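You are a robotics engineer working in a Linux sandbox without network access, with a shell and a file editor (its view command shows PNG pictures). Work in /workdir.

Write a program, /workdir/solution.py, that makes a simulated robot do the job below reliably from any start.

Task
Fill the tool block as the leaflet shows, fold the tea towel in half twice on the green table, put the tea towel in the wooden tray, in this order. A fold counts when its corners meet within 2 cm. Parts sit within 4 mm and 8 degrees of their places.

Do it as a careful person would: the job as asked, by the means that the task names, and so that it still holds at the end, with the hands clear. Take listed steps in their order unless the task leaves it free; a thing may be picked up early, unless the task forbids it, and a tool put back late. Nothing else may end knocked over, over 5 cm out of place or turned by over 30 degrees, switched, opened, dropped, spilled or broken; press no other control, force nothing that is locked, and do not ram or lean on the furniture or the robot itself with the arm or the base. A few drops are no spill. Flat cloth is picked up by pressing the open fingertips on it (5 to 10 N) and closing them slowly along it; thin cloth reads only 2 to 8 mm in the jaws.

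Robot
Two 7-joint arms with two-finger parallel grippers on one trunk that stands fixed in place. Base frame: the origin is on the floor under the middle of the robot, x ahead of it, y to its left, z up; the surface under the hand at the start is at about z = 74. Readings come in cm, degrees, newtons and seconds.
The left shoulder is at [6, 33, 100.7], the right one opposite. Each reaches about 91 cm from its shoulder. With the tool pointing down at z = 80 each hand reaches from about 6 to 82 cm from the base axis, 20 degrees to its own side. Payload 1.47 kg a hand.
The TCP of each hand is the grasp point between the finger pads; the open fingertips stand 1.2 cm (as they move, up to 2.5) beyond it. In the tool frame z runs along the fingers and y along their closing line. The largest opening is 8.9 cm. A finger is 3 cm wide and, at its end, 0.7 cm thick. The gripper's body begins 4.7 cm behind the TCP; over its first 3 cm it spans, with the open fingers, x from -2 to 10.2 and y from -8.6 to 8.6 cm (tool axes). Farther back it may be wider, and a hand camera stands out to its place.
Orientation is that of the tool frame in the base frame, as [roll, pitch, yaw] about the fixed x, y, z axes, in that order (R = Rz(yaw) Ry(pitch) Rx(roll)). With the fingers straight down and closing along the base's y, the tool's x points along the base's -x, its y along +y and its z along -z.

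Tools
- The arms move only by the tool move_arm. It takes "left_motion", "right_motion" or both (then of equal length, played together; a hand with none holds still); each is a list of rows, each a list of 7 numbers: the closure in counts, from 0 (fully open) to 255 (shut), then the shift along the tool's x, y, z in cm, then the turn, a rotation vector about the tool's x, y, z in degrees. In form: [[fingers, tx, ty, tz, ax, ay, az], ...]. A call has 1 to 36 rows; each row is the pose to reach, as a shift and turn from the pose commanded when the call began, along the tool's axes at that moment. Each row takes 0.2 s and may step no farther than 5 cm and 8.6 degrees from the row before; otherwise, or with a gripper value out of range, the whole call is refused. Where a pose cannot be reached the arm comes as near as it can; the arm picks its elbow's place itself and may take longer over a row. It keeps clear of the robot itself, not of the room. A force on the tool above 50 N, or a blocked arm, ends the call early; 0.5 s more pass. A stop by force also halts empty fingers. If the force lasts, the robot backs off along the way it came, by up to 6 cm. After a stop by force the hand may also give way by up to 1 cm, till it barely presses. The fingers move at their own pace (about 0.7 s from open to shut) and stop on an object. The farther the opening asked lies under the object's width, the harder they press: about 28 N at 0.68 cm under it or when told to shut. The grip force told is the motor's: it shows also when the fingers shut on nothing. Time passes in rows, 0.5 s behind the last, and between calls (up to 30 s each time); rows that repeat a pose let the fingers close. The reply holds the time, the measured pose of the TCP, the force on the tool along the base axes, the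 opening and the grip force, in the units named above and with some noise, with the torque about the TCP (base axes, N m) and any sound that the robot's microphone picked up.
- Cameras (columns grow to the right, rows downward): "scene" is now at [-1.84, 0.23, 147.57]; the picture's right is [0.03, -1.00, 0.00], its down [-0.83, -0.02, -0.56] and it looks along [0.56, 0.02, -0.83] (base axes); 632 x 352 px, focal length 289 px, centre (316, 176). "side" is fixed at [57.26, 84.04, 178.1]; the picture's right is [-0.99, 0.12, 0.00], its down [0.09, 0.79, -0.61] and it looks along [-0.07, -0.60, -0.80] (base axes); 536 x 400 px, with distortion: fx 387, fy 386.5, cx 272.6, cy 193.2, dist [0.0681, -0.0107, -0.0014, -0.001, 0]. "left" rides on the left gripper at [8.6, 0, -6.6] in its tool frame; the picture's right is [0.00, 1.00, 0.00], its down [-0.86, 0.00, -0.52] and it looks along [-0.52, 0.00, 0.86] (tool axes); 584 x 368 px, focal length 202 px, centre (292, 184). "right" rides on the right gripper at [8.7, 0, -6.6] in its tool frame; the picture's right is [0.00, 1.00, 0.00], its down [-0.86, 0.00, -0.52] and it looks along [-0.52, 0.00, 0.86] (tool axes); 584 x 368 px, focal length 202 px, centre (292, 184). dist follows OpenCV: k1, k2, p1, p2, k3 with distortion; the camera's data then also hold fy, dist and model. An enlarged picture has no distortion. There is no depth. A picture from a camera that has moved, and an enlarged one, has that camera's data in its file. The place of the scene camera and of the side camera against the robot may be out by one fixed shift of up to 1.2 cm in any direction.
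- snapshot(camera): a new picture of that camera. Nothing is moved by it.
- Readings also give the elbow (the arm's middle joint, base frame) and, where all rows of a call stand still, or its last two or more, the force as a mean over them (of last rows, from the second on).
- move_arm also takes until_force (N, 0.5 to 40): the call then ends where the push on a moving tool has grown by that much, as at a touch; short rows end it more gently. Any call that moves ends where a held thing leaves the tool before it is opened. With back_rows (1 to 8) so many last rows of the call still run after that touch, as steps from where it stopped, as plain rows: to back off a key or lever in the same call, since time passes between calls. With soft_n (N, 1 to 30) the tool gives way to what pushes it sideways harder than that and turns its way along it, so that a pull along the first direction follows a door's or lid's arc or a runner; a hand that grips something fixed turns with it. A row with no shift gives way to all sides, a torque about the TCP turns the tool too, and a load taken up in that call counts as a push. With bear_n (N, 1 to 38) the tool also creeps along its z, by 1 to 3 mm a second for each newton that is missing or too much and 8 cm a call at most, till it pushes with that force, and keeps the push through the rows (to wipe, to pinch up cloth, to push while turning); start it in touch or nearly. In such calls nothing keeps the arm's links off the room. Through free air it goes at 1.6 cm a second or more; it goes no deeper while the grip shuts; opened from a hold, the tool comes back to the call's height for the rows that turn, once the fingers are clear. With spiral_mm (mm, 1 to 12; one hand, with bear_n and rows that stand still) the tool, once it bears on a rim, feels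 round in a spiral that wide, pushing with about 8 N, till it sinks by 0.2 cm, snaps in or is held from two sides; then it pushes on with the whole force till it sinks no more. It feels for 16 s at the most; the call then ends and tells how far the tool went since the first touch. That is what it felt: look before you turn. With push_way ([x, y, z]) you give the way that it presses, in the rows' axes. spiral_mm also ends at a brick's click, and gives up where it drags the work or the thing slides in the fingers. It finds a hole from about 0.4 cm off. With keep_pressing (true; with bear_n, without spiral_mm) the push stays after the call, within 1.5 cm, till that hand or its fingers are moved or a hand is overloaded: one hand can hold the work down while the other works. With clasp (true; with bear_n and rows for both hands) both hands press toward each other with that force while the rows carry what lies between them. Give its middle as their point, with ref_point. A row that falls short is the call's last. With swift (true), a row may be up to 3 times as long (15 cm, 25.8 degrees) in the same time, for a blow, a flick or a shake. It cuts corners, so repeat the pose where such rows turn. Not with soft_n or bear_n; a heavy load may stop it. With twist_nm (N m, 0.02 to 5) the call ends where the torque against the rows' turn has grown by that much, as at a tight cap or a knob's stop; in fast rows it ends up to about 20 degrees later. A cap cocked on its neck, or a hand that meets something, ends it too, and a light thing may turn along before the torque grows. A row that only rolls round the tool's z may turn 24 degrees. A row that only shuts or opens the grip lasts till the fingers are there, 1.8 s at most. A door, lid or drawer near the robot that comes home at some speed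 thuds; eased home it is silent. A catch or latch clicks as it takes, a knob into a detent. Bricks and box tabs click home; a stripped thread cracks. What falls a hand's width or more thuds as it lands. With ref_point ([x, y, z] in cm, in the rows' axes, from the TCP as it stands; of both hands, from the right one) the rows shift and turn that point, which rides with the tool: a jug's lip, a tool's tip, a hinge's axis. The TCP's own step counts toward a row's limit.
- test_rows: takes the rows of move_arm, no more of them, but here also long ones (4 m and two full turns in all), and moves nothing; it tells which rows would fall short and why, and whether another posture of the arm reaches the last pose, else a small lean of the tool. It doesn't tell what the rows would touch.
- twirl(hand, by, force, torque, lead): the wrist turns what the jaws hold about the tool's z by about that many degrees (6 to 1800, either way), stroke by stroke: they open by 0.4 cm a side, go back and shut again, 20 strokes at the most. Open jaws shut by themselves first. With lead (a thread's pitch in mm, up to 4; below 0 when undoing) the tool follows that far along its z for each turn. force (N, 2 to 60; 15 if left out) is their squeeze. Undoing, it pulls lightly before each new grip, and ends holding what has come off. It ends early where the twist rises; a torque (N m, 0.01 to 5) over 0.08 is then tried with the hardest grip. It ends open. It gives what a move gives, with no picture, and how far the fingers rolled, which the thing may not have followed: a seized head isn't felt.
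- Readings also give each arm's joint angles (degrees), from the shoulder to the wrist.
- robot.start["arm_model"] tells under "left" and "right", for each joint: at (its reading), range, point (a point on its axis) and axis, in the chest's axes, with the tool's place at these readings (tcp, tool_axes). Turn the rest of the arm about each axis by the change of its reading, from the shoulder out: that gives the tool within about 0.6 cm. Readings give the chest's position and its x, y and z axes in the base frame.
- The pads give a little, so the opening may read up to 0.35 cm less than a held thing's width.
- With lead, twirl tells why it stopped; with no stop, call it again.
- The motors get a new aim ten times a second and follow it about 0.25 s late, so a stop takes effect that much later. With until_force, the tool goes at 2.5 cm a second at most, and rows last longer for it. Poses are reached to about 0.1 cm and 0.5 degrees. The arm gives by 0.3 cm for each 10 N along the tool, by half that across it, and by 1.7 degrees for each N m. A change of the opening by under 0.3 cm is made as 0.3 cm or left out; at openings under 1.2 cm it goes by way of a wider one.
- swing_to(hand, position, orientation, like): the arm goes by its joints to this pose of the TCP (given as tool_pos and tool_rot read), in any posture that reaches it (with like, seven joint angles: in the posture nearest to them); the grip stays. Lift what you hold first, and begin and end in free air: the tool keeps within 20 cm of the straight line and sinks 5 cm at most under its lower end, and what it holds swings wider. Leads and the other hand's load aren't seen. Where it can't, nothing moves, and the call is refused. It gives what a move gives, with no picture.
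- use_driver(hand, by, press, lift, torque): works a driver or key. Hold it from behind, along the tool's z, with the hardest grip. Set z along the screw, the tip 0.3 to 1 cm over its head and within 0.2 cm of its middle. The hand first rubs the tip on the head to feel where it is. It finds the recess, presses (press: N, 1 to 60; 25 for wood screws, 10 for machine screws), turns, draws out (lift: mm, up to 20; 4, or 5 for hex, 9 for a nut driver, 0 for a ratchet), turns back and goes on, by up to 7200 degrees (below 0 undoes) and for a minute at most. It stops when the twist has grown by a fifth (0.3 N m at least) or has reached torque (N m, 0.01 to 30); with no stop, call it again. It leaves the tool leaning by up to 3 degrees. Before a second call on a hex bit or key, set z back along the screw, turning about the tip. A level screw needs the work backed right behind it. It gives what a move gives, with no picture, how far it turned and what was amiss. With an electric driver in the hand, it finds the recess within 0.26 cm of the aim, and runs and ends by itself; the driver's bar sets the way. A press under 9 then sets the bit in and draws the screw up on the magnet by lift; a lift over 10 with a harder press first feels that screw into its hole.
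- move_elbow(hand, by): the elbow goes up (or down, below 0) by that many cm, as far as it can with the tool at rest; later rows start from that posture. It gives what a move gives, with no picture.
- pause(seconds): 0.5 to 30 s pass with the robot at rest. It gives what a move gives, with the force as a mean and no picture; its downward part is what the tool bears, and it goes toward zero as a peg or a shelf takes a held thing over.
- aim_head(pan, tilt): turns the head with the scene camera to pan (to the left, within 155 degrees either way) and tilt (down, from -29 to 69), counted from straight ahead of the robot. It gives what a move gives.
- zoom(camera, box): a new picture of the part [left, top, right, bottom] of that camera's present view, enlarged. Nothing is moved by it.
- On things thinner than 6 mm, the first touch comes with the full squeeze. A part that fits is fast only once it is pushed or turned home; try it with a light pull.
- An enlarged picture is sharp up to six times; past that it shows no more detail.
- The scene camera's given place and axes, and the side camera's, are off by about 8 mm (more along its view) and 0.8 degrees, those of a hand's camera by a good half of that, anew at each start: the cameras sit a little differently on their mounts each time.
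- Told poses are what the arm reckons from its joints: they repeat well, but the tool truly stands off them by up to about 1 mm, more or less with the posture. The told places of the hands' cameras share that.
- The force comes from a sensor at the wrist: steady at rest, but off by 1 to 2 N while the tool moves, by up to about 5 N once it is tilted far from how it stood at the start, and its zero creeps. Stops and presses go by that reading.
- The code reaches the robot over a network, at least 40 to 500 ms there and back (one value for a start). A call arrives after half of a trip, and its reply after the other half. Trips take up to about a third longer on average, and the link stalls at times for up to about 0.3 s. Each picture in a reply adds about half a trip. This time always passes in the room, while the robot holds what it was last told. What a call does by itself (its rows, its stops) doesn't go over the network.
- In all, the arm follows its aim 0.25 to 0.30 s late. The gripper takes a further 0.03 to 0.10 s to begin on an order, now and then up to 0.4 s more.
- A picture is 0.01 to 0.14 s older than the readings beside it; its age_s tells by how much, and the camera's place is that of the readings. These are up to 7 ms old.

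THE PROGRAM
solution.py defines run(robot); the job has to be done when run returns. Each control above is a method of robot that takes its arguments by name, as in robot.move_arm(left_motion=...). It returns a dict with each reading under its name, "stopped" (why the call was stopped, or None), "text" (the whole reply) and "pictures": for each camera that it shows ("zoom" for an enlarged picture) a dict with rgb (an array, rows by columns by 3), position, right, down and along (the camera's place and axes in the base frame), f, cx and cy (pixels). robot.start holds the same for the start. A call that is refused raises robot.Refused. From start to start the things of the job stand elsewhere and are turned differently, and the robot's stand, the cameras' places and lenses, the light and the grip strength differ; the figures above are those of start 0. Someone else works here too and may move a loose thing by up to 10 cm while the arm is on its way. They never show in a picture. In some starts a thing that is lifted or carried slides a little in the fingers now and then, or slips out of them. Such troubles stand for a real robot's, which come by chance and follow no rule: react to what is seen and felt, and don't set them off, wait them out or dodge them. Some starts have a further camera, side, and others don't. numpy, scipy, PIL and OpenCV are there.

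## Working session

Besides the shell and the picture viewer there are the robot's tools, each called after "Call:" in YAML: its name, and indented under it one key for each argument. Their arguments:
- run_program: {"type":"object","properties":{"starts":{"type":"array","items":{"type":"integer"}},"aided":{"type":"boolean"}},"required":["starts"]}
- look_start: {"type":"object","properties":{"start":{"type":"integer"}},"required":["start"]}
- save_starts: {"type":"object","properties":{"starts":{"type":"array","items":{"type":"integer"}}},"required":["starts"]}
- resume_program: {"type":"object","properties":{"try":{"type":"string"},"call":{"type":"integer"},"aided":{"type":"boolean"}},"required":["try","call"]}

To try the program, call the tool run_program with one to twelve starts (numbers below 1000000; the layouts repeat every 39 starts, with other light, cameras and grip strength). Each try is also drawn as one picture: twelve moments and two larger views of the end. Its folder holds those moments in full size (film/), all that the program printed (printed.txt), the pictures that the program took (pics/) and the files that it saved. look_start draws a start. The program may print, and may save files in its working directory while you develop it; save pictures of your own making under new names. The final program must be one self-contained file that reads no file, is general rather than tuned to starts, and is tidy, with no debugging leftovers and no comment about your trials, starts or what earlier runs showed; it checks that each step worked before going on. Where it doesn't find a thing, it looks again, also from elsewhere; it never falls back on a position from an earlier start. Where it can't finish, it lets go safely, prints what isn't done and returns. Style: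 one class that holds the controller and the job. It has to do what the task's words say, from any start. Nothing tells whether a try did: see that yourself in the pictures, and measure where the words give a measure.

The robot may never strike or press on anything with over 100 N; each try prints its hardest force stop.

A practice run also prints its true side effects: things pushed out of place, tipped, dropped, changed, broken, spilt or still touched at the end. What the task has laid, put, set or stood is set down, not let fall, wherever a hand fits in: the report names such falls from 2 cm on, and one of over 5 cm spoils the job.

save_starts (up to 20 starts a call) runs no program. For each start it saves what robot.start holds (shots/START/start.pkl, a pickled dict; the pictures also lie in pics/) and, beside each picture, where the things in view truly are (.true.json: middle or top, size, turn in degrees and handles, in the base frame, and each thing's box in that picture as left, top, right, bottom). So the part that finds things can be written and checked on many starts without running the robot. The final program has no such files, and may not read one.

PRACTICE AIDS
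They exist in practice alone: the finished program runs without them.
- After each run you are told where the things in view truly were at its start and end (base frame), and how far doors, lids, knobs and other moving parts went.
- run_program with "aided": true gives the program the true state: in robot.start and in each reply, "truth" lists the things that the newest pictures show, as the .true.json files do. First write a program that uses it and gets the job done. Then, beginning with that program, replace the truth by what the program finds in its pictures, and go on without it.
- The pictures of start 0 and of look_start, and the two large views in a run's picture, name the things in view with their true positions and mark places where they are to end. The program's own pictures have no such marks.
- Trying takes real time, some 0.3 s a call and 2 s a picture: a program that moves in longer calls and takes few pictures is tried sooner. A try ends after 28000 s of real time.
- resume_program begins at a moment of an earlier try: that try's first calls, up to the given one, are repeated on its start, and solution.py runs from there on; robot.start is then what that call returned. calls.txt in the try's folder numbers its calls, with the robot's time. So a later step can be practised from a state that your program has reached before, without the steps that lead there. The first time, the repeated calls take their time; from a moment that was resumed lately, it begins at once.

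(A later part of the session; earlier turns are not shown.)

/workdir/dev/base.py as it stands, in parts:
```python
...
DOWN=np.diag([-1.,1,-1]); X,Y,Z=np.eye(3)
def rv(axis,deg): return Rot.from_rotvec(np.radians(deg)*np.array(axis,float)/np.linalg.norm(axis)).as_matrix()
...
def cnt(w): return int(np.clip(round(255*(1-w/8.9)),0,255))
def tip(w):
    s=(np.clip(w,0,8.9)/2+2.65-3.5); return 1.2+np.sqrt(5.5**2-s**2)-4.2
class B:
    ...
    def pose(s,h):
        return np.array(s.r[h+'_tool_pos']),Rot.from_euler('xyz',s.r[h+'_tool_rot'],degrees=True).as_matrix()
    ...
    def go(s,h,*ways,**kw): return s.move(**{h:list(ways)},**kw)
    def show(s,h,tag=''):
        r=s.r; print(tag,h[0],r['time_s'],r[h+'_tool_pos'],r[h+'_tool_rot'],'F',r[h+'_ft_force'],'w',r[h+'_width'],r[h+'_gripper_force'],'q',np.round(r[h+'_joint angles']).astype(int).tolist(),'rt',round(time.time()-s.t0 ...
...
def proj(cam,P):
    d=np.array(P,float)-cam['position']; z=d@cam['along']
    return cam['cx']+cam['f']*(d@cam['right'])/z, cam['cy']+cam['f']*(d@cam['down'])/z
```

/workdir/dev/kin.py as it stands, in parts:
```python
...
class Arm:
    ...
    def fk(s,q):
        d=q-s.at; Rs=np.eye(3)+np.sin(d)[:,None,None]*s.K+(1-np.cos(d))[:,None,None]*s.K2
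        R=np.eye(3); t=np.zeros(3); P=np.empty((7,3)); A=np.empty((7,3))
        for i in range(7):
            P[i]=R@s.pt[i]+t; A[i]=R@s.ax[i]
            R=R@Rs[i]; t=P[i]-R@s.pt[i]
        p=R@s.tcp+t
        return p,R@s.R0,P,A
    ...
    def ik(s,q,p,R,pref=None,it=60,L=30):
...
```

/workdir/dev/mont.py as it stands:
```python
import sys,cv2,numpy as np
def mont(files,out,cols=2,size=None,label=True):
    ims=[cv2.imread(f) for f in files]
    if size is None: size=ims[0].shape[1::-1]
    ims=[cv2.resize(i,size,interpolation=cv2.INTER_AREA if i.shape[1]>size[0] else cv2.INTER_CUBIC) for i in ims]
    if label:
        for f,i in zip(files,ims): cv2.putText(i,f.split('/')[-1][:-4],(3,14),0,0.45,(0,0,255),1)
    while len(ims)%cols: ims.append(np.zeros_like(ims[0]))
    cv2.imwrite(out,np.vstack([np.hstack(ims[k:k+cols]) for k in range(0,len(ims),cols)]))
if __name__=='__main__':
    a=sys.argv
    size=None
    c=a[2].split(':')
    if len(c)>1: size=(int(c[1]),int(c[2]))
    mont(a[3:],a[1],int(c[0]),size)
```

View /workdir/view/a.png

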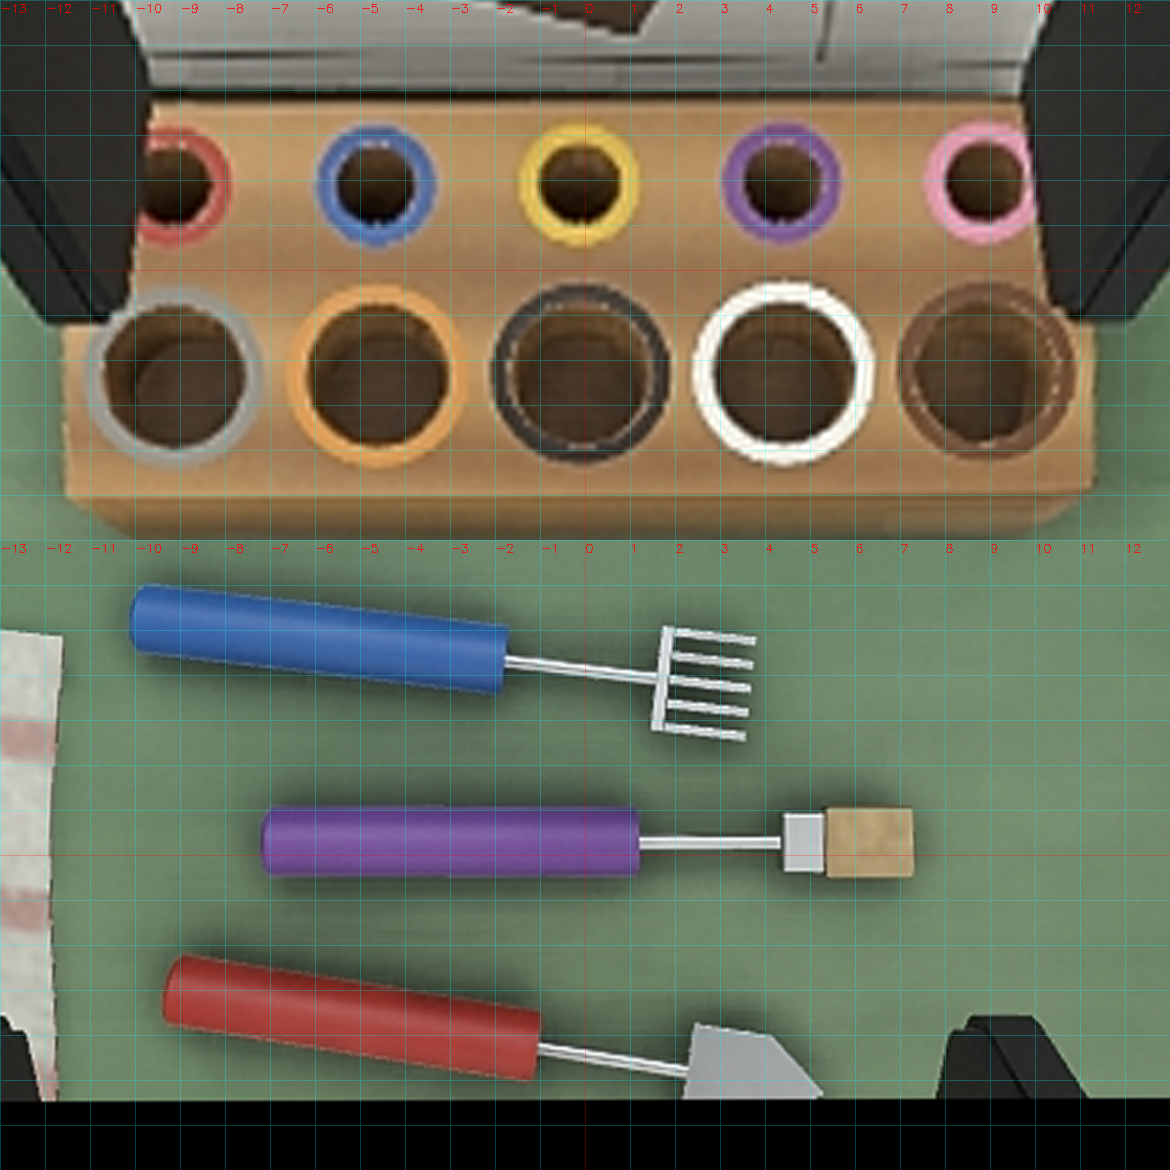

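```bash
cd /workdir; cat > dev/col.py <<'E'
import pickle,sys,json; sys.path.insert(0,'dev')
from base import *
from collections import defaultdict
def green_ref(rgb):
    f=rgb.astype('f4')+2; r,g,b=f[...,0],f[...,1],f[...,2]
    m=(g>r*1.1)&(g>b*1.1)&(g>40)&(r>b*0.7)
    return np.median(f[m],0),m.mean()
S=defaultdict(list); G=defaultdict(list)
for i in range(40):
    s=pickle.load(open(f'shots/{i}/start.pkl','rb'))
    for c in('scene','left','right'):
        rgb=s['pictures'][c]['rgb']; ref,fr=green_ref(rgb); G[c].append(np.r_[ref,fr])
        F=np.log(rgb.astype('f4')+2)-np.log(ref)
        F=np.dstack([F[...,0]-F[...,1],F[...,2]-F[...,1],F.mean(2)])
        for t in json.load(open(f'shots/{i}/pics/000_{c}.true.json'))['things']:
            if 'box' not in t: continue
            l,tp,r,b=t['box']
            if min(l,tp)<=0 or r>=rgb.shape[1]-1 or b>=rgb.shape[0]-1: continue
            n=t['name']
            if 'vial' in n:
                if c=='scene': u,v=(l+r)/2,tp+0.2*(b-tp)
                else:
                    uu,vv=proj(s['pictures'][c],t['centre']); u2,v2=proj(s['pictures'][c],np.array(t['centre'])+[0,0,2.9])
                    u,v=(l+r)/2+u2-uu,(tp+b)/2+v2-vv
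                    S[n+' body',c].append(F[int((tp+b)/2-(v2-vv)*.4),int((l+r)/2-(u2-uu)*.4)])
                S[n,c].append(F[int(v),int(u)])
            elif 'little' in n:
                a=np.radians(t['yaw']); d=np.array([np.sin(a),-np.cos(a),0]); 
                uu,vv=proj(s['pictures'][c],t['centre']); u2,v2=proj(s['pictures'][c],np.array(t['centre'])-3*d)
                S[n,c].append(F[int((tp+b)/2+v2-vv),int((l+r)/2+u2-uu)])
            elif n in('wooden tray','tea towel'):
                S[n,c].append(np.median(F[(2*tp+b)//3:(tp+2*b)//3,(2*l+r)//3:(l+2*r)//3].reshape(-1,3),0))
        if c=='left': S['finger',c].append(F[330,105])
np.set_printoptions(precision=2,suppress=True,linewidth=200)
for c in G:
    g=np.array(G[c]); print(c,'green',np.percentile(g,[0,50,100],axis=0).ravel(),'chroma',np.percentile(np.log(g[:,[0,2]]/g[:,1:2]),[0,50,100],axis=0).ravel())
for k in sorted(S):
    if k[1]!='right':
        a=np.array(S[k]); print(k,len(a),np.median(a,0),np.percentile(a,15,axis=0),np.percentile(a,85,axis=0))
E
python3 dev/col.py
```

```text
scene green [ 61.    69.    50.     0.01  88.   103.5   77.5    0.12 109.   126.    93.     0.17] chroma [-0.25 -0.36 -0.16 -0.28 -0.1  -0.23]
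left green [ 79.    94.    66.     0.   114.5  134.   101.5    0.32 146.   171.   134.     0.38] chroma [-0.21 -0.35 -0.16 -0.27 -0.1  -0.2 ]
right green [ 77.    94.    70.     0.15  94.5  112.    85.     0.32 119.   144.   118.     0.38] chroma [-0.25 -0.36 -0.16 -0.28 -0.12 -0.2 ]
('bark vial', 'left') 36 [ 0.58 -0.09 -0.41] [ 0.51 -0.17 -0.63] [ 0.61 -0.05 -0.35]
('bark vial', 'scene') 38 [ 0.53 -0.04 -0.21] [ 0.51 -0.08 -0.31] [ 0.57  0.01 -0.11]
('bark vial body', 'left') 36 [ 0.4   0.04 -0.63] [ 0.36  0.01 -0.75] [ 0.44  0.07 -0.49]
('chalk vial', 'left') 37 [0.19 0.22 0.65] [0.17 0.2  0.53] [0.2  0.24 0.71]
('chalk vial', 'scene') 38 [0.19 0.23 0.83] [0.18 0.21 0.79] [0.2  0.24 0.89]
('chalk vial body', 'left') 37 [0.15 0.19 0.26] [0.13 0.16 0.1 ] [0.17 0.21 0.35]
('charcoal vial', 'left') 35 [ 0.18  0.24 -0.94] [ 0.16  0.2  -1.1 ] [ 0.22  0.27 -0.82]
('charcoal vial', 'scene') 37 [ 0.19  0.25 -0.72] [ 0.14  0.23 -0.82] [ 0.21  0.28 -0.52]
('charcoal vial body', 'left') 35 [ 0.16  0.21 -0.84] [ 0.13  0.18 -0.98] [ 0.19  0.24 -0.71]
('finger', 'left') 40 [ 0.18  0.21 -1.01] [ 0.14  0.19 -1.59] [0.2  0.25 0.1 ]
('gravel vial', 'left') 37 [0.2  0.19 0.14] [ 0.18  0.18 -0.  ] [0.21 0.21 0.21]
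('gravel vial', 'scene') 39 [0.2  0.2  0.29] [0.19 0.19 0.2 ] [0.21 0.21 0.38]
('gravel vial body', 'left') 37 [ 0.17  0.17 -0.21] [ 0.14  0.15 -0.43] [ 0.18  0.18 -0.15]
('little brush', 'left') 38 [0.48 0.77 0.15] [0.43 0.71 0.11] [0.51 0.81 0.24]
('little brush', 'scene') 40 [0.46 0.77 0.26] [0.42 0.72 0.2 ] [0.49 0.81 0.38]
('little dibber', 'left') 40 [0.59 0.41 0.44] [0.54 0.39 0.38] [0.62 0.43 0.51]
('little dibber', 'scene') 40 [0.58 0.41 0.6 ] [0.54 0.38 0.44] [0.62 0.42 0.67]
('little rake', 'left') 32 [-0.22  0.7  -0.02] [-0.3   0.65 -0.08] [-0.15  0.73  0.12]
('little rake', 'scene') 40 [-0.2   0.69  0.15] [-0.28  0.65 -0.03] [-0.16  0.73  0.3 ]
('little spade', 'left') 39 [0.92 0.18 0.02] [ 0.81  0.16 -0.11] [1.01 0.2  0.11]
('little spade', 'scene') 40 [0.91 0.18 0.14] [ 0.8   0.14 -0.12] [1.04 0.2  0.22]
('little tamper', 'left') 40 [ 0.37 -0.58  0.27] [ 0.34 -0.67  0.2 ] [ 0.39 -0.5   0.34]
('little tamper', 'scene') 40 [ 0.37 -0.56  0.42] [ 0.36 -0.68  0.24] [ 0.39 -0.47  0.5 ]
('sand vial', 'left') 33 [ 0.57 -0.53  0.03] [ 0.53 -0.61 -0.13] [ 0.59 -0.39  0.14]
('sand vial', 'scene') 40 [ 0.58 -0.47  0.22] [ 0.55 -0.53  0.12] [ 0.6  -0.34  0.32]
('sand vial body', 'left') 33 [ 0.53 -0.31 -0.23] [ 0.49 -0.35 -0.35] [ 0.55 -0.27 -0.13]
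('tea towel', 'left') 7 [0.23 0.2  0.49] [0.23 0.19 0.38] [0.25 0.21 0.56]
('tea towel', 'scene') 40 [0.24 0.2  0.63] [0.23 0.19 0.6 ] [0.25 0.21 0.67]
('wooden tray', 'scene') 28 [ 0.41 -0.1   0.14] [ 0.4  -0.1   0.09] [ 0.42 -0.09  0.18]
```

```bash
cd /workdir; cat > dev/exp_tool.py <<'E'
import pickle
HOLE={'spade':-9.2,'rake':-4.6,'tamper':0,'brush':4.6,'dibber':9.2}
VH={'gravel':-9.2,'sand':-4.6,'charcoal':0,'chalk':4.6,'bark':9.2}
LEN={'spade':15.2,'rake':14.2,'tamper':14.2,'brush':14.8,'dibber':15.0}
def follow(A,q,poses):
    qs=[q]
    for (p0,R0),(p1,R1) in zip(poses,poses[1:]):
        d=Rot.from_matrix(R0.T@R1).as_rotvec(); n=int(max(np.linalg.norm(p1-p0)/4,np.linalg.norm(d)/0.15))+1
        for i in range(1,n+1):
            q,e=A.ik(q,p0+(p1-p0)*i/n,R0@Rot.from_rotvec(d*i/n).as_matrix(),it=5)
            if e>3e-3: return None
            qs.append(q)
    return np.array(qs)
def posture(A,poses):
    best=None; rng=np.random.default_rng(0)
    for k in range(24):
        q=np.radians([rng.uniform(-90,120),rng.uniform(-50,30),rng.uniform(-90,60),110,0,70,rng.uniform(-150,150)])
        q,e=A.ik(q,*poses[0])
        if e>1e-3: continue
        qs=follow(A,q,poses)
        if qs is None: continue
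        m=np.degrees(np.minimum(qs-A.lim[:,0],A.lim[:,1]-qs).min()); ez=min(A.fk(x)[2][3][2] for x in qs)
        c=min(m,25)+ez*0.5
        if best is None or c>best[0]: best=(c,m,ez,qs)
    print('posture',np.round(best[1:3]),np.round(np.degrees(best[3][[0,-1]])).tolist())
    return best[3][0]
def run(robot):
    b=B(robot); A=Arm(robot.start,'left'); log=[]
    T={t['name']:t for t in robot.start['truth']}
    def rec(tag,box=None):
        r=robot.zoom(camera='left',box=box) if box else robot.snapshot(camera='left')
        log.append(dict(tag=tag,pic=list(r['pictures'].values())[0],pose=b.pose('left'),w=b.r['left_width'],truth=r.get('truth')))
        T.update({t['name']:t for t in r['truth']})
    def swing(poses):
        q=posture(A,poses); p,R=poses[0]
        b.r=robot.swing_to(hand='left',position=list(map(float,p)),orientation=list(map(float,Rot.from_matrix(R).as_euler('xyz',degrees=True))),like=list(map(float,np.degrees(q))))
        b.cmd['left']=(p,R); b.show('left','swung')
    blk=T['tool block']; Rb=rv(Z,blk['yaw']); cb=np.array(blk['centre'])
    ya=(blk['yaw']+180)%180-90; Rf=rv(Z,ya)
    for name,al in (('spade',50),('brush',45)):
        t=T['little '+name]; a=np.radians(t['yaw']); u=np.array([np.sin(a),-np.cos(a),0])
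        end=np.array(t['centre'])-u*LEN[name]/2; end[2]=74.75
        z=-(np.sin(np.radians(al))*u+np.cos(np.radians(al))*Z); y=np.cross(u,Z)*-1; x=np.cross(y,z)
        R=np.array([x,y,z]).T; 
        corner=np.array([-1.6,0,tip(1.5)])
        p=end+6.8*u+[0,0,-0.62]-R@corner
        H=cb+Rb@[HOLE[name],2.55,2]
        eh=R.T@(end-p); uh=R.T@u
        R2=Rf@rv(Y,-(90-al))@DOWN; print('axis',R2@uh,R[:,0])
        p2=H+[0,0,1.0]-R2@eh
        mid=(p+[0,0,9],R)
        poses=[(p+[0,0,10],R),(p,R),(p+[0,0,6],R),(p2+Rf@[-6,0,2],R2),(p2,R2),(p2-[0,0,4],R2)]
        swing(poses)
        b.go('left',poses[0]+(cnt(3.4),),(p+[0,0,1],R)); rec(name+' hover')
        b.go('left',(p-[0,0,0.5],R),step=0.15,until_force=3); b.show('left','touch'); print('planned',p)
        b.go('left',(b.pose('left')[0]+[0,0,0.12],R)); p=b.cmd['left'][0]; eh=R.T@(end-p); p2=H+[0,0,1.0]-R2@eh
        b.go('left',(p,R,cnt(1.9)),(p,R,255)); b.show('left','grip'); rec(name+' grip'); 
        b.go('left',(p+[0,0,6],R),(p2+Rf@[-6,0,2],R2),(p2,R2),(p2,R2),step=3); b.show('left','pre'); rec(name+' pre'); print(T['little '+name],H)
        b.go('left',(p2-[0,0,4.6],R2),step=0.3,until_force=5); b.show('left','in'); print('depth',p2[2]-1-b.pose('left')[0][2]); rec(name+' in')
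        pp=b.cmd['left'][0]
        b.go('left',(pp,R2,cnt(2.8)),(pp-R2[:,2]*7,R2),step=2); rec(name+' out');  print(T['little '+name])
    for name,be in (('bark',0),):
        t=T[name+' vial']; c=np.array(t['centre'])
        R=rv(Z,10)@rv(Y,-be)@DOWN; p=c+[0,0,3-1.9]+Z*tip(3)
        H=cb+Rb@[VH[name],-1.75,2]; R2=Rf@rv(Y,-be)@DOWN; p2=H+[0,0,1]+(p-c+3*Z)
        poses=[(p+[0,0,14],R),(p,R),(p+[0,0,17],R),(p2+[0,0,12],R2),(p2,R2),(p2-[0,0,4],R2)]
        b.go('left',(b.cmd['left'][0]+[0,0,12],b.cmd['left'][1]))
        swing(poses)
        b.go('left',poses[0]+(cnt(5),),(p+[0,0,4],R)); rec(name+' hover')
        b.go('left',(p,R),(p,R),(p,R,255)); b.show('left','grip'); rec(name+' grip')
        b.go('left',*poses[2:5],(p2,R2)); rec(name+' pre'); print(T[name+' vial'],H)
        b.go('left',(p2-[0,0,4.6],R2),step=0.3,until_force=5); b.show('left','in'); print('depth',p2[2]-1-b.pose('left')[0][2]); rec(name+' in')
        pp=b.cmd['left'][0]
        b.go('left',(pp,R2,cnt(3.8)),(pp+Z*10,R2),step=2); rec(name+' out');  print(T[name+' vial'])
    pickle.dump(log,open('log.pkl','wb'))
E
(cat dev/base.py; grep -v "^from base\|^import" dev/kin.py; cat dev/exp_tool.py) > solution.py
```

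```text
(no output)
```

Call:
run_program:
  starts: [0]
  aided: true

```text
start 0: the program ran to its end; ended at 66 s after 38 calls; force stops 0; side effects: none; picture: runs/008_start0/film.png
truly, at the start (base frame, cm): tool block middle [59.5, 33.7, 76.0], turned 89.0 degrees; little spade middle [41.1, 30.8, 74.7], turned -174.0 degrees; little rake middle [29.5, 25.2, 74.7], turned -180.0 degrees; little tamper middle [45.3, 33.1, 74.7], turned -180.0 degrees; little brush middle [35.3, 31.6, 74.7], turned 179.0 degrees; little dibber middle [50.7, 32.6, 74.7], turned 167.0 degrees; gravel vial middle [66.4, 6.8, 77.0], turned 146.0 degrees; sand vial middle [83.0, -2.7, 77.0], turned 166.0 degrees; charcoal vial middle [67.6, -9.2, 77.0], turned -148.0 degrees; chalk vial middle [84.6, 5.7, 77.0], turned 20.0 degrees; bark vial middle [64.5, 16.8, 77.0], turned -86.0 degrees; tea towel middle [42.8, -4.6, 74.1], its own corners [[28.8, -25.6, 74.1], [56.9, -24.7, 74.1], [56.2, 15.5, 74.1], [28.1, 14.7, 74.1]], 100% lying open; green table top [66.5, 0.0, 74.0], turned 90.0 degrees; wooden tray top [58.4, -40.9, 74.5], turned 70.0 degrees; wooden tray middle [58.4, -40.9, 75.4], turned -110.0 degrees
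truly, at the end (base frame, cm): tool block middle [59.5, 33.7, 76.0], turned 89.0 degrees; little spade middle [56.7, 24.4, 82.4], turned 89.0 degrees; little rake middle [29.5, 25.2, 74.7], turned -180.0 degrees; little tamper middle [45.3, 33.1, 74.7], turned -180.0 degrees; little brush middle [57.0, 38.4, 82.2], turned 69.0 degrees; little dibber middle [50.7, 32.6, 74.7], turned 167.0 degrees; gravel vial middle [66.4, 6.8, 77.0], turned 146.0 degrees; sand vial middle [83.0, -2.7, 77.0], turned 166.0 degrees; charcoal vial middle [67.6, -9.2, 77.0], turned -148.0 degrees; chalk vial middle [84.6, 5.7, 77.0], turned 20.0 degrees; bark vial middle [61.5, 43.1, 79.4], turned -100.0 degrees; tea towel middle [42.8, -4.6, 74.1], its own corners [[28.8, -25.6, 74.1], [56.9, -24.7, 74.1], [56.2, 15.5, 74.1], [28.1, 14.7, 74.1]], 100% lying open; green table top [66.5, 0.0, 74.0], turned 90.0 degrees; wooden tray top [58.4, -40.9, 74.5], turned 70.0 degrees; tool block leaflet middle [85.3, 33.7, 87.3], turned -76.0 degrees; folded yellow t-shirt middle [51.5, 76.8, 77.1], turned -89.0 degrees
.70710678]
posture [ 23. 117.] [[53.0, -55.0, -82.0, 154.0, -14.0, 55.0, -96.0], [89.0, -44.0, -106.0, 139.0, -137.0, 22.0, -87.0]]
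swung l 27.4 [35.27, 31.59, 87.04] [-179.9, -45.0, -91.0] F [0.0, 0.0, 0.3] w 2.77 0.0 q [53, -55, -82, 154, -13, 55, -96] rt 32
stopped stopped in row 10 (left hand): the force on the tool changed by as much as was asked; the commanded pose now lies on the row's line, as far along as the tool got
touch l 32.4 [35.29, 31.69, 76.82] [-179.9, -45.0, -91.0] F [0.0, 0.1, 0.8] w 3.37 0.2 q [70, -52, -107, 154, -21, 40, -104] rt 38
planned [35.30062398 31.63574778 77.02849493]
grip l 35.0 [35.3, 31.67, 76.89] [-179.9, -44.9, -91.0] F [0.1, 0.0, 0.2] w 1.49 27.3 q [70, -52, -107, 154, -21, 40, -104] rt 40
pre l 41.0 [54.82, 38.33, 86.44] [180.0, 44.9, 179.1] F [-0.5, -0.2, -0.1] w 1.49 27.8 q [82, -39, -99, 140, -126, 18, -93] rt 51
{'name': 'little brush', 'centre': [57.0, 38.3, 86.4], 'size': [1.6, 1.5, 14.8], 'yaw': 88.0, 'tilt': 0, 'foot_top_z': [79.0, 93.8]} [57.03066945 38.34380303 78.        ]
stopped stopped in row 5 (left hand): the force on the tool changed by as much as was asked; the commanded pose now lies on the row's line, as far along as the tool got
in l 43.4 [54.9, 38.3, 85.41] [179.9, 44.9, 179.0] F [-0.4, 0.3, 0.4] w 1.49 28.4 q [84, -41, -101, 140, -128, 20, -92] rt 56
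depth 0.0798117684997095
{'name': 'little brush', 'centre': [57.1, 38.5, 82.2], 'size': [1.6, 1.5, 14.8], 'yaw': 69.0, 'tilt': 0, 'foot_top_z': [74.8, 89.6]}
posture [  4. 117.] [[155.0, -42.0, -121.0, 81.0, -36.0, 77.0, -134.0], [123.0, -44.0, -124.0, 103.0, -43.0, 58.0, -164.0]]
swung l 51.2 [64.53, 16.85, 94.58] [179.9, 0.2, -169.8] F [0.0, -0.1, -0.2] w 2.77 0.1 q [155, -42, -121, 81, -36, 77, -134] rt 66
grip l 55.5 [64.49, 16.79, 80.55] [180.0, -0.1, -169.9] F [0.1, 0.0, 0.1] w 2.97 27.9 q [157, -51, -128, 90, -44, 61, -129] rt 72
{'name': 'bark vial', 'centre': [61.5, 42.8, 82.1], 'size': [3.0, 3.0, 6.0], 'yaw': -97.0, 'tilt': 0, 'foot_top_z': [79.1, 85.1]} [61.41029561 42.86805708 78.        ]
stopped stopped in row 7 (left hand): the force on the tool changed by as much as was asked; the commanded pose now lies on the row's line, as far along as the tool got
in l 62.6 [61.46, 42.98, 84.37] [179.8, -0.1, 179.0] F [-0.6, 1.2, 0.8] w 2.97 27.6 q [122, -42, -121, 102, -41, 61, -165] rt 83
depth 0.19145584986273434
{'name': 'bark vial', 'centre': [61.5, 43.1, 79.4], 'size': [3.0, 3.0, 6.0], 'yaw': -100.0, 'tilt': 0, 'foot_top_z': [76.4, 82.4]}
```

```bash
cd /workdir; R=$(ls -d runs/* | tail -1); cat $R/printed.txt | cut -c1-300;  python3 dev/mont.py view/a.png 3:467:294 $(ls $R/pics/*left.png | tail -n +2)
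```

```text
axis [1.51208176e-17 4.75404281e-18 1.00000000e+00] [ 0.0671896  -0.63926635  0.76604444]
posture [ 22. 124.] [[62.0, -17.0, -84.0, 146.0, 38.0, 56.0, -131.0], [-20.0, 12.0, 25.0, 134.0, -131.0, 8.0, -49.0]]
swung l 2.6 [41.1, 30.89, 86.97] [179.9, -50.1, -84.0] F [0.3, -0.2, 0.5] w 8.88 0.0 q [62, -18, -84, 146, 37, 56, -130] rt 3
stopped stopped in row 10 (left hand): the force on the tool changed by as much as was asked; the commanded pose now lies on the row's line, as far along as the tool got
touch l 7.9 [41.1, 30.88, 76.74] [-180.0, -50.0, -84.1] F [0.1, -0.1, 0.5] w 3.37 0.1 q [95, -34, -119, 146, 30, 38, -135] rt 8
planned [41.09101531 30.8854836  76.96205573]
grip l 10.5 [41.12, 30.86, 76.82] [-180.0, -50.0, -84.1] F [0.1, 0.0, 0.4] w 1.49 28.2 q [95, -34, -119, 146, 30, 38, -135] rt 10
pre l 16.6 [54.67, 24.57, 86.62] [-180.0, 40.0, 179.1] F [-0.4, 0.1, -0.1] w 1.49 28.0 q [-8, 5, 11, 136, -116, 2, -63] rt 19
{'name': 'little spade', 'centre': [56.8, 24.5, 86.6], 'size': [2.2, 1.5, 15.2], 'yaw': 89.0, 'tilt': 0, 'foot_top_z': [79.0, 94.2]} [56.78982624 24.54590484 78.        ]
stopped stopped in row 16 (left hand): the force on the tool changed by as much as was asked; the commanded pose now lies on the row's line, as far along as the tool got
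in l 21.1 [54.69, 24.54, 82.47] [-179.9, 40.0, 179.1] F [-0.4, -0.2, 0.4] w 1.49 28.0 q [-11, 12, 16, 133, -134, 7, -45] rt 25
depth 3.209561751629465
{'name': 'little spade', 'centre': [56.7, 24.5, 82.4], 'size': [2.2, 1.5, 15.2], 'yaw': 89.0, 'tilt': 0, 'foot_top_z': [74.8, 90.0]}
axis [ 1.32234959e-17 -7.85304655e-19  1.00000000e+00] [-0.01234071 -0.70699909  0.70710678]
posture [ 23. 117.] [[53.0, -55.0, -82.0, 154.0, -14.0, 55.0, -96.0], [89.0, -44.0, -106.0, 139.0, -137.0, 22.0, -87.0]]
swung l 27.4 [35.27, 31.59, 87.04] [-179.9, -45.0, -91.0] F [0.0, 0.0, 0.3] w 2.77 0.0 q [53, -55, -82, 154, -13, 55, -96] rt 32
stopped stopped in row 10 (left hand): the force on the tool changed by as much as was asked; the commanded pose now lies on the row's line, as far along as the tool got
touch l 32.4 [35.29, 31.69, 76.82] [-179.9, -45.0, -91.0] F [0.0, 0.1, 0.8] w 3.37 0.2 q [70, -52, -107, 154, -21, 40, -104] rt 38
planned [35.30062398 31.63574778 77.02849493]
grip l 35.0 [35.3, 31.67, 76.89] [-179.9, -44.9, -91.0] F [0.1, 0.0, 0.2] w 1.49 27.3 q [70, -52, -107, 154, -21, 40, -104] rt 40
pre l 41.0 [54.82, 38.33, 86.44] [180.0, 44.9, 179.1] F [-0.5, -0.2, -0.1] w 1.49 27.8 q [82, -39, -99, 140, -126, 18, -93] rt 51
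{'name': 'little brush', 'centre': [57.0, 38.3, 86.4], 'size': [1.6, 1.5, 14.8], 'yaw': 88.0, 'tilt': 0, 'foot_top_z': [79.0, 93.8]} [57.03066945 38.34380303 78.        ]
stopped stopped in row 5 (left hand): the force on the tool changed by as much as was asked; the commanded pose now lies on the row's line, as far along as the tool got
in l 43.4 [54.9, 38.3, 85.41] [179.9, 44.9, 179.0] F [-0.4, 0.3, 0.4] w 1.49 28.4 q [84, -41, -101, 140, -128, 20, -92] rt 56
depth 0.0798117684997095
{'name': 'little brush', 'centre': [57.1, 38.5, 82.2], 'size': [1.6, 1.5, 14.8], 'yaw': 69.0, 'tilt': 0, 'foot_top_z': [74.8, 89.6]}
posture [  4. 117.] [[155.0, -42.0, -121.0, 81.0, -36.0, 77.0, -134.0], [123.0, -44.0, -124.0, 103.0, -43.0, 58.0, -164.0]]
swung l 51.2 [64.53, 16.85, 94.58] [179.9, 0.2, -169.8] F [0.0, -0.1, -0.2] w 2.77 0.1 q [155, -42, -121, 81, -36, 77, -134] rt 66
grip l 55.5 [64.49, 16.79, 80.55] [180.0, -0.1, -169.9] F [0.1, 0.0, 0.1] w 2.97 27.9 q [157, -51, -128, 90, -44, 61, -129] rt 72
{'name': 'bark vial', 'centre': [61.5, 42.8, 82.1], 'size': [3.0, 3.0, 6.0], 'yaw': -97.0, 'tilt': 0, 'foot_top_z': [79.1, 85.1]} [61.41029561 42.86805708 78.        ]
stopped stopped in row 7 (left hand): the force on the tool changed by as much as was asked; the commanded pose now lies on the row's line, as far along as the tool got
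in l 62.6 [61.46, 42.98, 84.37] [179.8, -0.1, 179.0] F [-0.6, 1.2, 0.8] w 2.97 27.6 q [122, -42, -121, 102, -41, 61, -165] rt 83
depth 0.19145584986273434
{'name': 'bark vial', 'centre': [61.5, 43.1, 79.4], 'size': [3.0, 3.0, 6.0], 'yaw': -100.0, 'tilt': 0, 'foot_top_z': [76.4, 82.4]}
```

View /workdir/view/a.png

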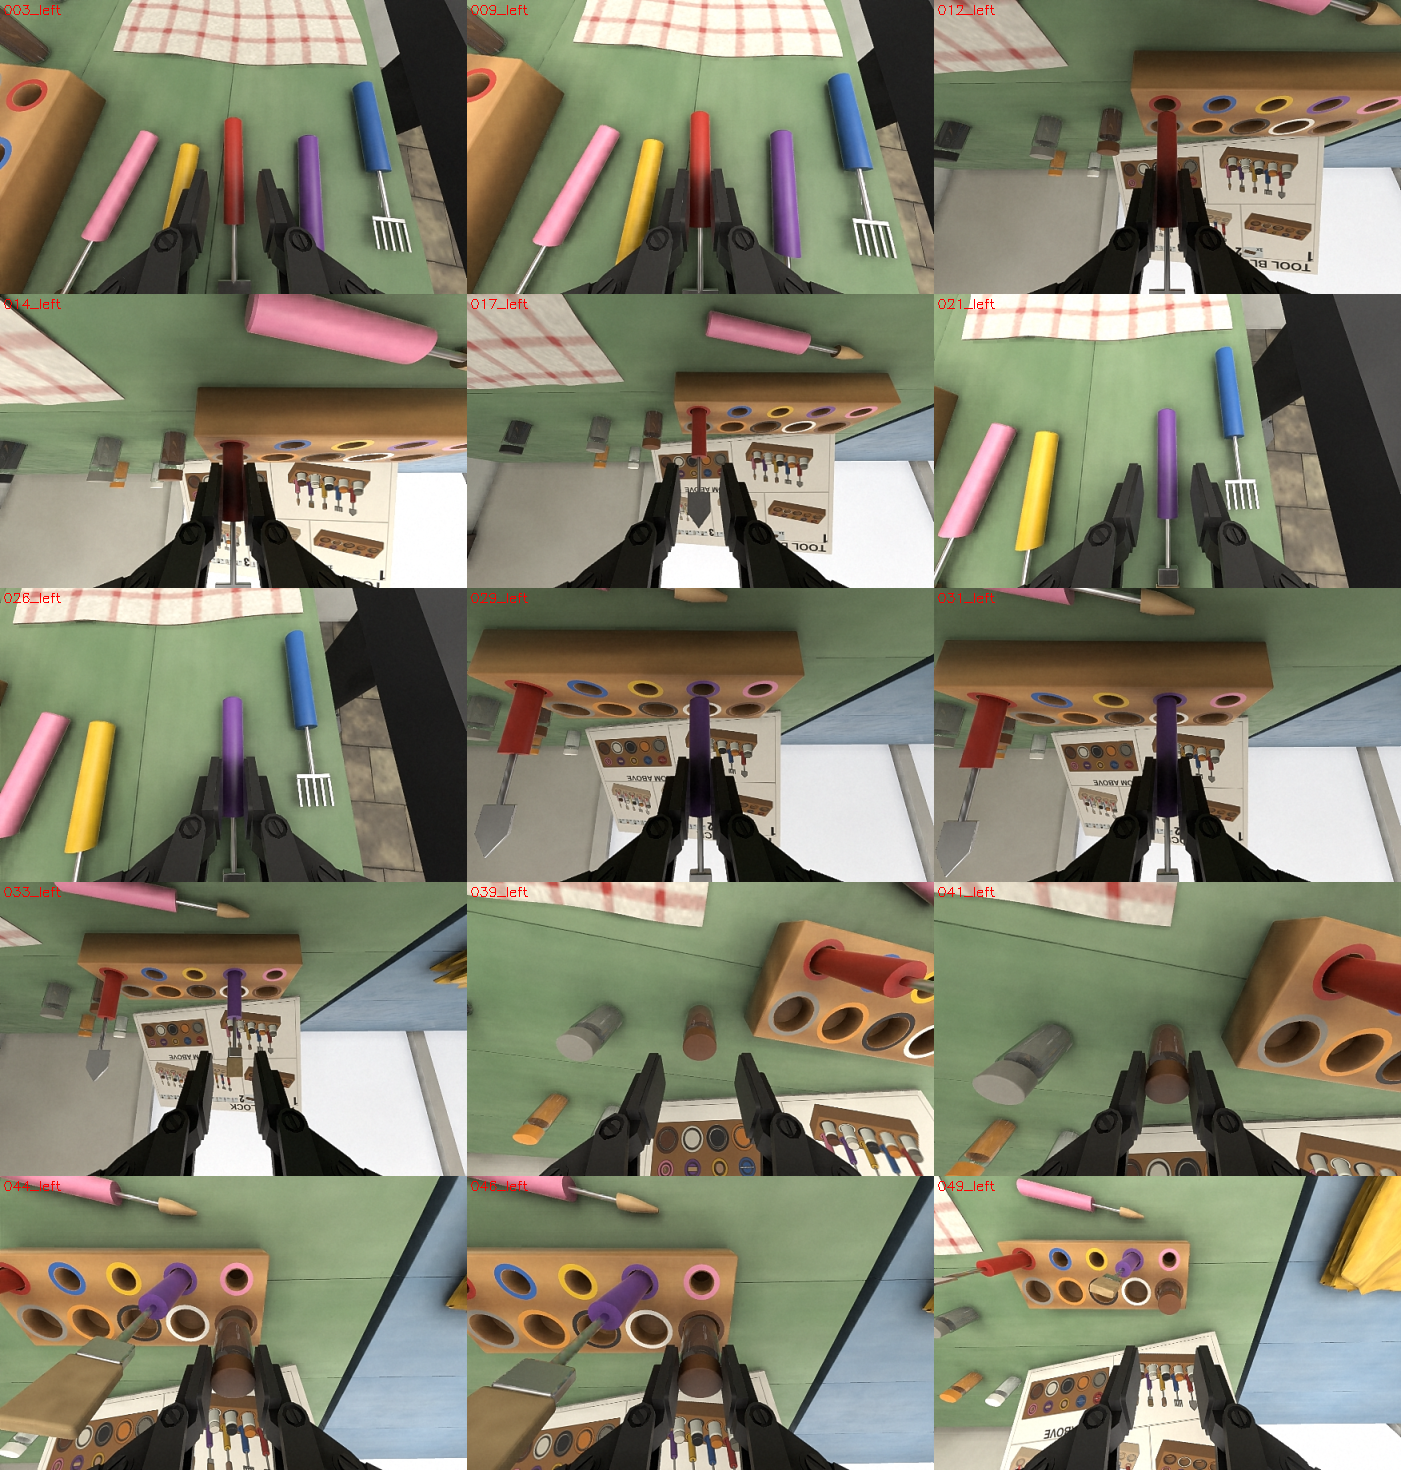

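```bash
mkdir -p /workdir/src; cd /workdir; cat > src/a_head.py <<'E'
"""Fill the tool block, fold the tea towel twice and lay it in the wooden tray.

Lengths are in cm, angles in degrees (joint angles in radians), all in the base frame unless
a name says "hand" (tool frame) or "own" (the frame of the thing in question).
"""
from types import SimpleNamespace as Record

import cv2
import numpy as np
from scipy import ndimage
from scipy.optimize import least_squares
from scipy.spatial.transform import Rotation

X, Y, Z = np.eye(3)
DOWN = np.diag([-1.0, 1.0, -1.0])
HANDS = ("left", "right")
TABLE = 74.0

# Colours, with the table's green as the white balance: hue and its tolerance (None for greys),
# range of saturation, range of log brightness against the table nearby.
COLOURS = {
    "green": (-131, 30, (0.13, 0.6), (-1.2, 0.6)),
    "red": (-3, 13, (0.45, 2.0), (-1.6, 0.7)),
    "blue": (130, 17, (0.40, 2.0), (-1.6, 0.8)),
    "yellow": (-78, 8, (0.52, 2.0), (-1.0, 0.9)),
    "purple": (63, 17, (0.33, 2.0), (-1.6, 0.8)),
    "pink": (25, 14, (0.26, 0.8), (-0.8, 1.0)),
    "orange": (-62, 9, (0.56, 1.6), (-0.7, 0.7)),
    "brown": (-37, 13, (0.26, 0.8), (-1.2, 0.1)),
    "grey": (None, 0, (-1, 0.11), (-0.35, 0.42)),
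    "white": (None, 0, (-1, 0.11), (0.45, 2.0)),
    "black": (None, 0, (-1, 0.16), (-4.0, -0.45)),
    "wood": (-55, 13, (0.24, 0.75), (-1.2, 0.7)),
    "paper": (None, 0, (-1, 0.15), (0.1, 2.0)),
    "stripe": (-6, 24, (0.08, 1.0), (-0.5, 1.0)),
}
NEUTRAL = np.array([0.19, 0.22])

# The leaflet: each part goes into the hole with the ring of its own colour, tools first,
# handle down and with flat heads in line with the row.
TOOLS = {"red": "spade", "blue": "rake", "yellow": "tamper", "purple": "brush", "pink": "dibber"}
VIALS = {"grey": "gravel", "orange": "sand", "black": "charcoal", "white": "chalk", "brown": "bark"}
E
cat > src/b_geo.py <<'E'


def unit(v):
    v = np.asarray(v, float)
    return v / (np.linalg.norm(v, axis=-1, keepdims=True) + 1e-12)


def turn(axis, degrees):
    return Rotation.from_rotvec(unit(axis) * np.radians(degrees)).as_matrix()


def turn_between(a, b):
    """Rotation vector (radians, base axes) that takes orientation a to b."""
    return Rotation.from_matrix(b @ a.T).as_rotvec()


def heading(v):
    return float(np.degrees(np.arctan2(v[1], v[0])))


def wrap(degrees, period=360):
    return (degrees + period / 2) % period - period / 2


def place(pose, own):
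    """Points of a thing standing on the table at pose (x, y, yaw), in the base frame."""
    c, s = np.cos(np.radians(pose[2])), np.sin(np.radians(pose[2]))
    return np.asarray(own, float) @ np.array([[c, s, 0], [-s, c, 0], [0, 0, 1]]) + [pose[0], pose[1], TABLE]


def fingertip(width):
    """How far the fingertips stand beyond the TCP at this opening."""
    return np.sqrt(5.5 ** 2 - (np.clip(width, 0, 8.9) / 2 - 0.85) ** 2) - 2.98


def project(pic, points):
    d = (np.asarray(points, float) - pic.origin) @ pic.axes.T
    depth = np.maximum(d[..., 2:], 0.5)
    return pic.centre + pic.f * d[..., :2] / depth


def sample(image, uv, outside=0.0):
    """Bilinear samples of an image at an array of pixel places."""
    flat = np.clip(uv.reshape(-1, 2), -9999, 9999).astype(np.float32)
    count = len(flat)
    flat = np.vstack([flat, np.zeros((-count % 1024 or 1024, 2), np.float32)]).reshape(-1, 1024, 2)
    out = cv2.remap(image, flat, None, cv2.INTER_LINEAR, borderValue=(outside,) * 4)
    return out.reshape((-1,) + image.shape[2:])[:count].reshape(uv.shape[:-1] + image.shape[2:])


def colour_map(pic, name):
    """How well each pixel matches a colour, from 0 to 1."""
    if name not in pic.maps:
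        hue, spread, saturation, brightness = COLOURS[name]

        def within(value, limits, soft):
            return np.clip(0.5 + np.minimum(value - limits[0], limits[1] - value) / soft, 0, 1)

        match = within(pic.saturation, saturation, 0.08) * within(pic.brightness, brightness, 0.2)
        if hue is not None:
            match *= within(wrap(pic.hue - hue), (-spread, spread), 0.6 * spread)
        pic.maps[name] = match.astype(np.float32)
    return pic.maps[name]


def develop(raw, mount, balance=None):
    """A picture with its corrected camera and its hue, saturation and brightness."""
    axes = np.array([raw["right"], raw["down"], raw["along"]], float)
    pic = Record(origin=np.array(raw["position"]) + mount[:3] @ axes, f=raw["f"], maps={},
                 axes=Rotation.from_rotvec(mount[3:], degrees=True).as_matrix() @ axes,
                 centre=np.array([raw["cx"], raw["cy"]]) - 0.5, raw=raw)
    pic.rgb = cv2.GaussianBlur(raw["rgb"].astype(np.float32), (0, 0), 0.6) + 2
    pic.free = np.ones(pic.rgb.shape[:2], np.float32)
    r, g, b = np.moveaxis(pic.rgb, 2, 0)
    green = (g > 1.08 * r) & (g > 1.12 * b) & (r > 0.7 * b) & (g > 35)
    if green.mean() > 0.04 or (balance is None and green.any()):
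        balance = np.median(pic.rgb[green], axis=0)
    pic.balance = np.array([90.0, 105.0, 80.0]) if balance is None else balance
    pic.log = np.log(pic.rgb / pic.balance).astype(np.float32)
    chroma = pic.log[..., [0, 2]] - pic.log[..., 1:2] - NEUTRAL.astype(np.float32)
    pic.hue = np.degrees(np.arctan2(chroma[..., 1], chroma[..., 0]))
    pic.saturation = np.linalg.norm(chroma, axis=2)
    level = pic.log.mean(axis=2)
    lit = (green & (level > -0.5)).astype(np.float32)
    small = [cv2.GaussianBlur(m[::8, ::8], (0, 0), min(pic.f / 70, 12)) for m in (level * lit, lit)]
    pic.brightness = level - cv2.resize(small[0] / (small[1] + 0.01), level.shape[::-1])
    return pic


def fit_outline(pic, model, start, spread, reaches, inside):
    """Fits model(x) -> (points, tangents) to the picture's edges.

    Seen along a tangent the thing lies on the left; inside(pixels) tells how much the pixels
    look like it. Returns x and, for each point, whether an edge was found there.
    """
    start = np.array(start, float)
    x = start.copy()
    for reach in reaches:
        points, tangents = model(x)
        uv = project(pic, points)
        along = unit(project(pic, points + 0.01 * tangents) - uv)
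        normal = np.stack([-along[:, 1], along[:, 0]], axis=1)
        scale = pic.f / np.maximum((points - pic.origin) @ pic.axes[2], 1)
        half = np.maximum(reach * scale, 2.0)[:, None]
        steps = np.linspace(-1, 1, int(np.clip(4 * half.max(), 9, 61))) * half
        spots = uv[:, None] + steps[..., None] * normal[:, None]
        side = normal[:, None] * np.clip(pic.f / 500, 0.8, 2.0)
        jump = np.linalg.norm(sample(pic.log, spots + side) - sample(pic.log, spots - side), axis=2)
        slope = np.linalg.norm(sample(pic.rgb, spots + side) - sample(pic.rgb, spots - side), axis=2)
        look = inside(spots - 2.2 * side) * (1 - 0.8 * inside(spots + 2.2 * side))
        free = np.minimum(sample(pic.free, spots + 3 * side), sample(pic.free, spots - 3 * side))
        score = slope * (jump > 0.1) * (look > 0.25) * np.sqrt(look) * (free > 0.99)
        rows, best = np.arange(len(uv)), np.clip(score.argmax(axis=1), 1, steps.shape[1] - 2)
        a, b, c = (slope[rows, best + k] for k in (-1, 0, 1))
        shift = np.clip(0.5 * (a - c) / np.minimum(a - 2 * b + c, -1e-6), -1.5, 1.5)
        edge = uv + (steps[rows, best] + shift * (steps[:, 1] - steps[:, 0]))[:, None] * normal
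        found = score[rows, best] > 0
        noise = np.maximum(0.4, 0.12 * half[:, 0])

        def misses(v):
            return ((project(pic, model(v)[0]) - edge) * normal).sum(axis=1) / noise

        def residuals(v):
            m = misses(v)[found]
            return np.r_[np.sign(m) * np.sqrt(np.log1p(m ** 2)), (v - start) / spread]

        x = least_squares(residuals, x, x_scale=spread, max_nfev=12).x
    pic.edges = (edge, normal, found & (abs(misses(x)) < 2.5))
    return x, pic.edges[2]


def circle(radius, count):
    """Points and tangents of a level circle round the origin."""
    a = np.linspace(0, 2 * np.pi, count, endpoint=False)
    out = np.stack([np.cos(a), np.sin(a), 0 * a], axis=1)
    return radius * out, np.cross(Z, out)
E
cat > dev/bundle.py <<'E'
import pickle,sys
exec(open('src/a_head.py').read()+open('src/b_geo.py').read())
np.set_printoptions(precision=3,suppress=True,linewidth=200)
cols=list(TOOLS)+list(VIALS)
def rings(g):
    P=[];T=[]
    for i in range(10):
        p,t=circle(g[3] if i<5 else g[4],36); P.append(p+[(i%5-2)*g[0],g[1] if i<5 else g[2],4]); T.append(t)
    return np.vstack(P),np.vstack(T)
g0=np.array([4.6,2.55,-1.75,1.39,2.06]); out={}
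for run in ('007_start0','007_start1'):
    log=pickle.load(open(f'runs/{run}/log.pkl','rb'))
    blk=[t for t in log[0]['truth'] if t['name']=='tool block'][0]; b0=np.r_[blk['centre'][:2],blk['yaw']]
    obs=[]
    for l in log:
        if l['tag'][0]!='b': continue
        pic=develop(l['pic'],np.zeros(6)); P,T=rings(g0)
        def inside(uv): return np.concatenate([sample(colour_map(pic,c),uv[36*i:36*i+36]) for i,c in enumerate(cols)])
        def model(x): return place(x,P)+x[3]*Z,T@turn(Z,x[2]).T
        x,ok=fit_outline(pic,model,np.r_[b0,0],np.array([1,1,3,.5]),(.7,.3,.15,.1),inside)
        print(l['tag'],x-np.r_[b0,0],ok.reshape(10,-1).sum(1)); obs.append((l['pic'],pic.edges))
    def res(v):
        P,T=rings(np.r_[v[10],v[11],g0[2],v[12:14]]); P=place(v[6:9],P)+v[9]*Z; r=[]
        for raw,(e,n,ok) in obs:
            ax=np.array([raw["right"], raw["down"], raw["along"]])
            pic=Record(origin=raw['position']+v[:3]@ax,axes=Rotation.from_rotvec(v[3:6],degrees=True).as_matrix()@ax,f=raw['f'],centre=np.array([raw['cx'],raw['cy']])-.5)
            r.append((((project(pic,P)-e)*n).sum(1))[ok])
        return np.r_[np.concatenate(r),v[9]*100]
    o=least_squares(res,np.r_[np.zeros(6),b0,0,g0[[0,1,3,4]]],loss='cauchy',f_scale=.5)
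    print(run,'mount',o.x[:6],'block',o.x[6:10]-np.r_[b0,0],'geo',o.x[10:],'rms',np.median(abs(o.fun))); out[run]=o.x
pickle.dump(out,open('dev/bundle.pkl','wb'))
E
python3 dev/bundle.py
```

```text
b0 [-0.925 -0.147 -0.094  0.973] [32 36 36 36 36 33 21 11 36 35]
b0z [-0.91  -0.148 -0.089  0.966] [28 36 35 26 30 13 12  1 11 10]
b1 [-0.652 -0.166 -0.167  1.172] [36 36 36 36 36 36 34 13 36 32]
b1z [-0.627 -0.168 -0.174  1.163] [28 35 36 29 32 13 13 10 11 11]
b2 [-0.621 -0.795 -0.098  0.919] [36 30 33 34 35 36 17  3 36 35]
b2z [-0.643 -0.816 -0.154  0.977] [36 32 36 11  0 36 35  7  0  0]
b3 [ 0.099 -0.57  -0.276  1.343] [33  2 30 36 36 36  0  0 36 36]
b3z [ 0.115 -0.576 -0.239  1.337] [36 36 23  0  0 36 36  9  0  0]
b4 [ 0.083 -1.193 -0.428  0.73 ] [27  1 22 18 13 31 12  5 29 29]
b4z [ 0.076 -1.245 -0.334  0.776] [35 36 28  0  0 36 36 22  0  0]
007_start0 mount [-0.078 -0.016  0.925  0.401 -0.349 -0.099] block [ 0.014 -0.074 -0.312 -0.053] geo [4.696 2.642 1.38  2.089] rms 0.11173281585282532
b0 [-0.215  0.195  0.308 -0.514] [21 14 35 35 35 35  6  0 36 35]
b0z [-0.233  0.184  0.334 -0.498] [ 9  7  9  7  7 33 35  7 36 35]
b1 [-0.284  0.189  0.309 -0.448] [23 14 36 36 29 35 20  5 36 33]
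b1z [-0.302  0.19   0.375 -0.424] [ 4  3  5  5  5 34 36 22 36 33]
b2 [-0.222 -0.061  0.423 -0.449] [18  3 22 36 36 27 11  0 36 36]
b2z [-0.194 -0.064  0.315 -0.47 ] [ 0  0 18 36 36  0 14  0 36 36]
b3 [-0.073 -0.353  0.399 -0.193] [33  0 31 36 33 34  9  1 36 36]
b3z [-0.076 -0.338  0.43  -0.271] [ 0  0 35 36 36  0  0 25 36 36]
b4 [-0.076 -0.209  0.698 -0.456] [ 0  0 14 27 32  8 17  0 35 35]
b4z [-0.063 -0.233  0.573 -0.432] [ 0  0 36 36 36  0  0 16 36 36]
007_start1 mount [ 0.181  0.445 -0.817 -0.195  0.521 -0.046] block [ 0.035  0.113  0.334 -0.1  ] geo [4.707 2.653 1.388 2.095] rms 0.09873839386352481
```

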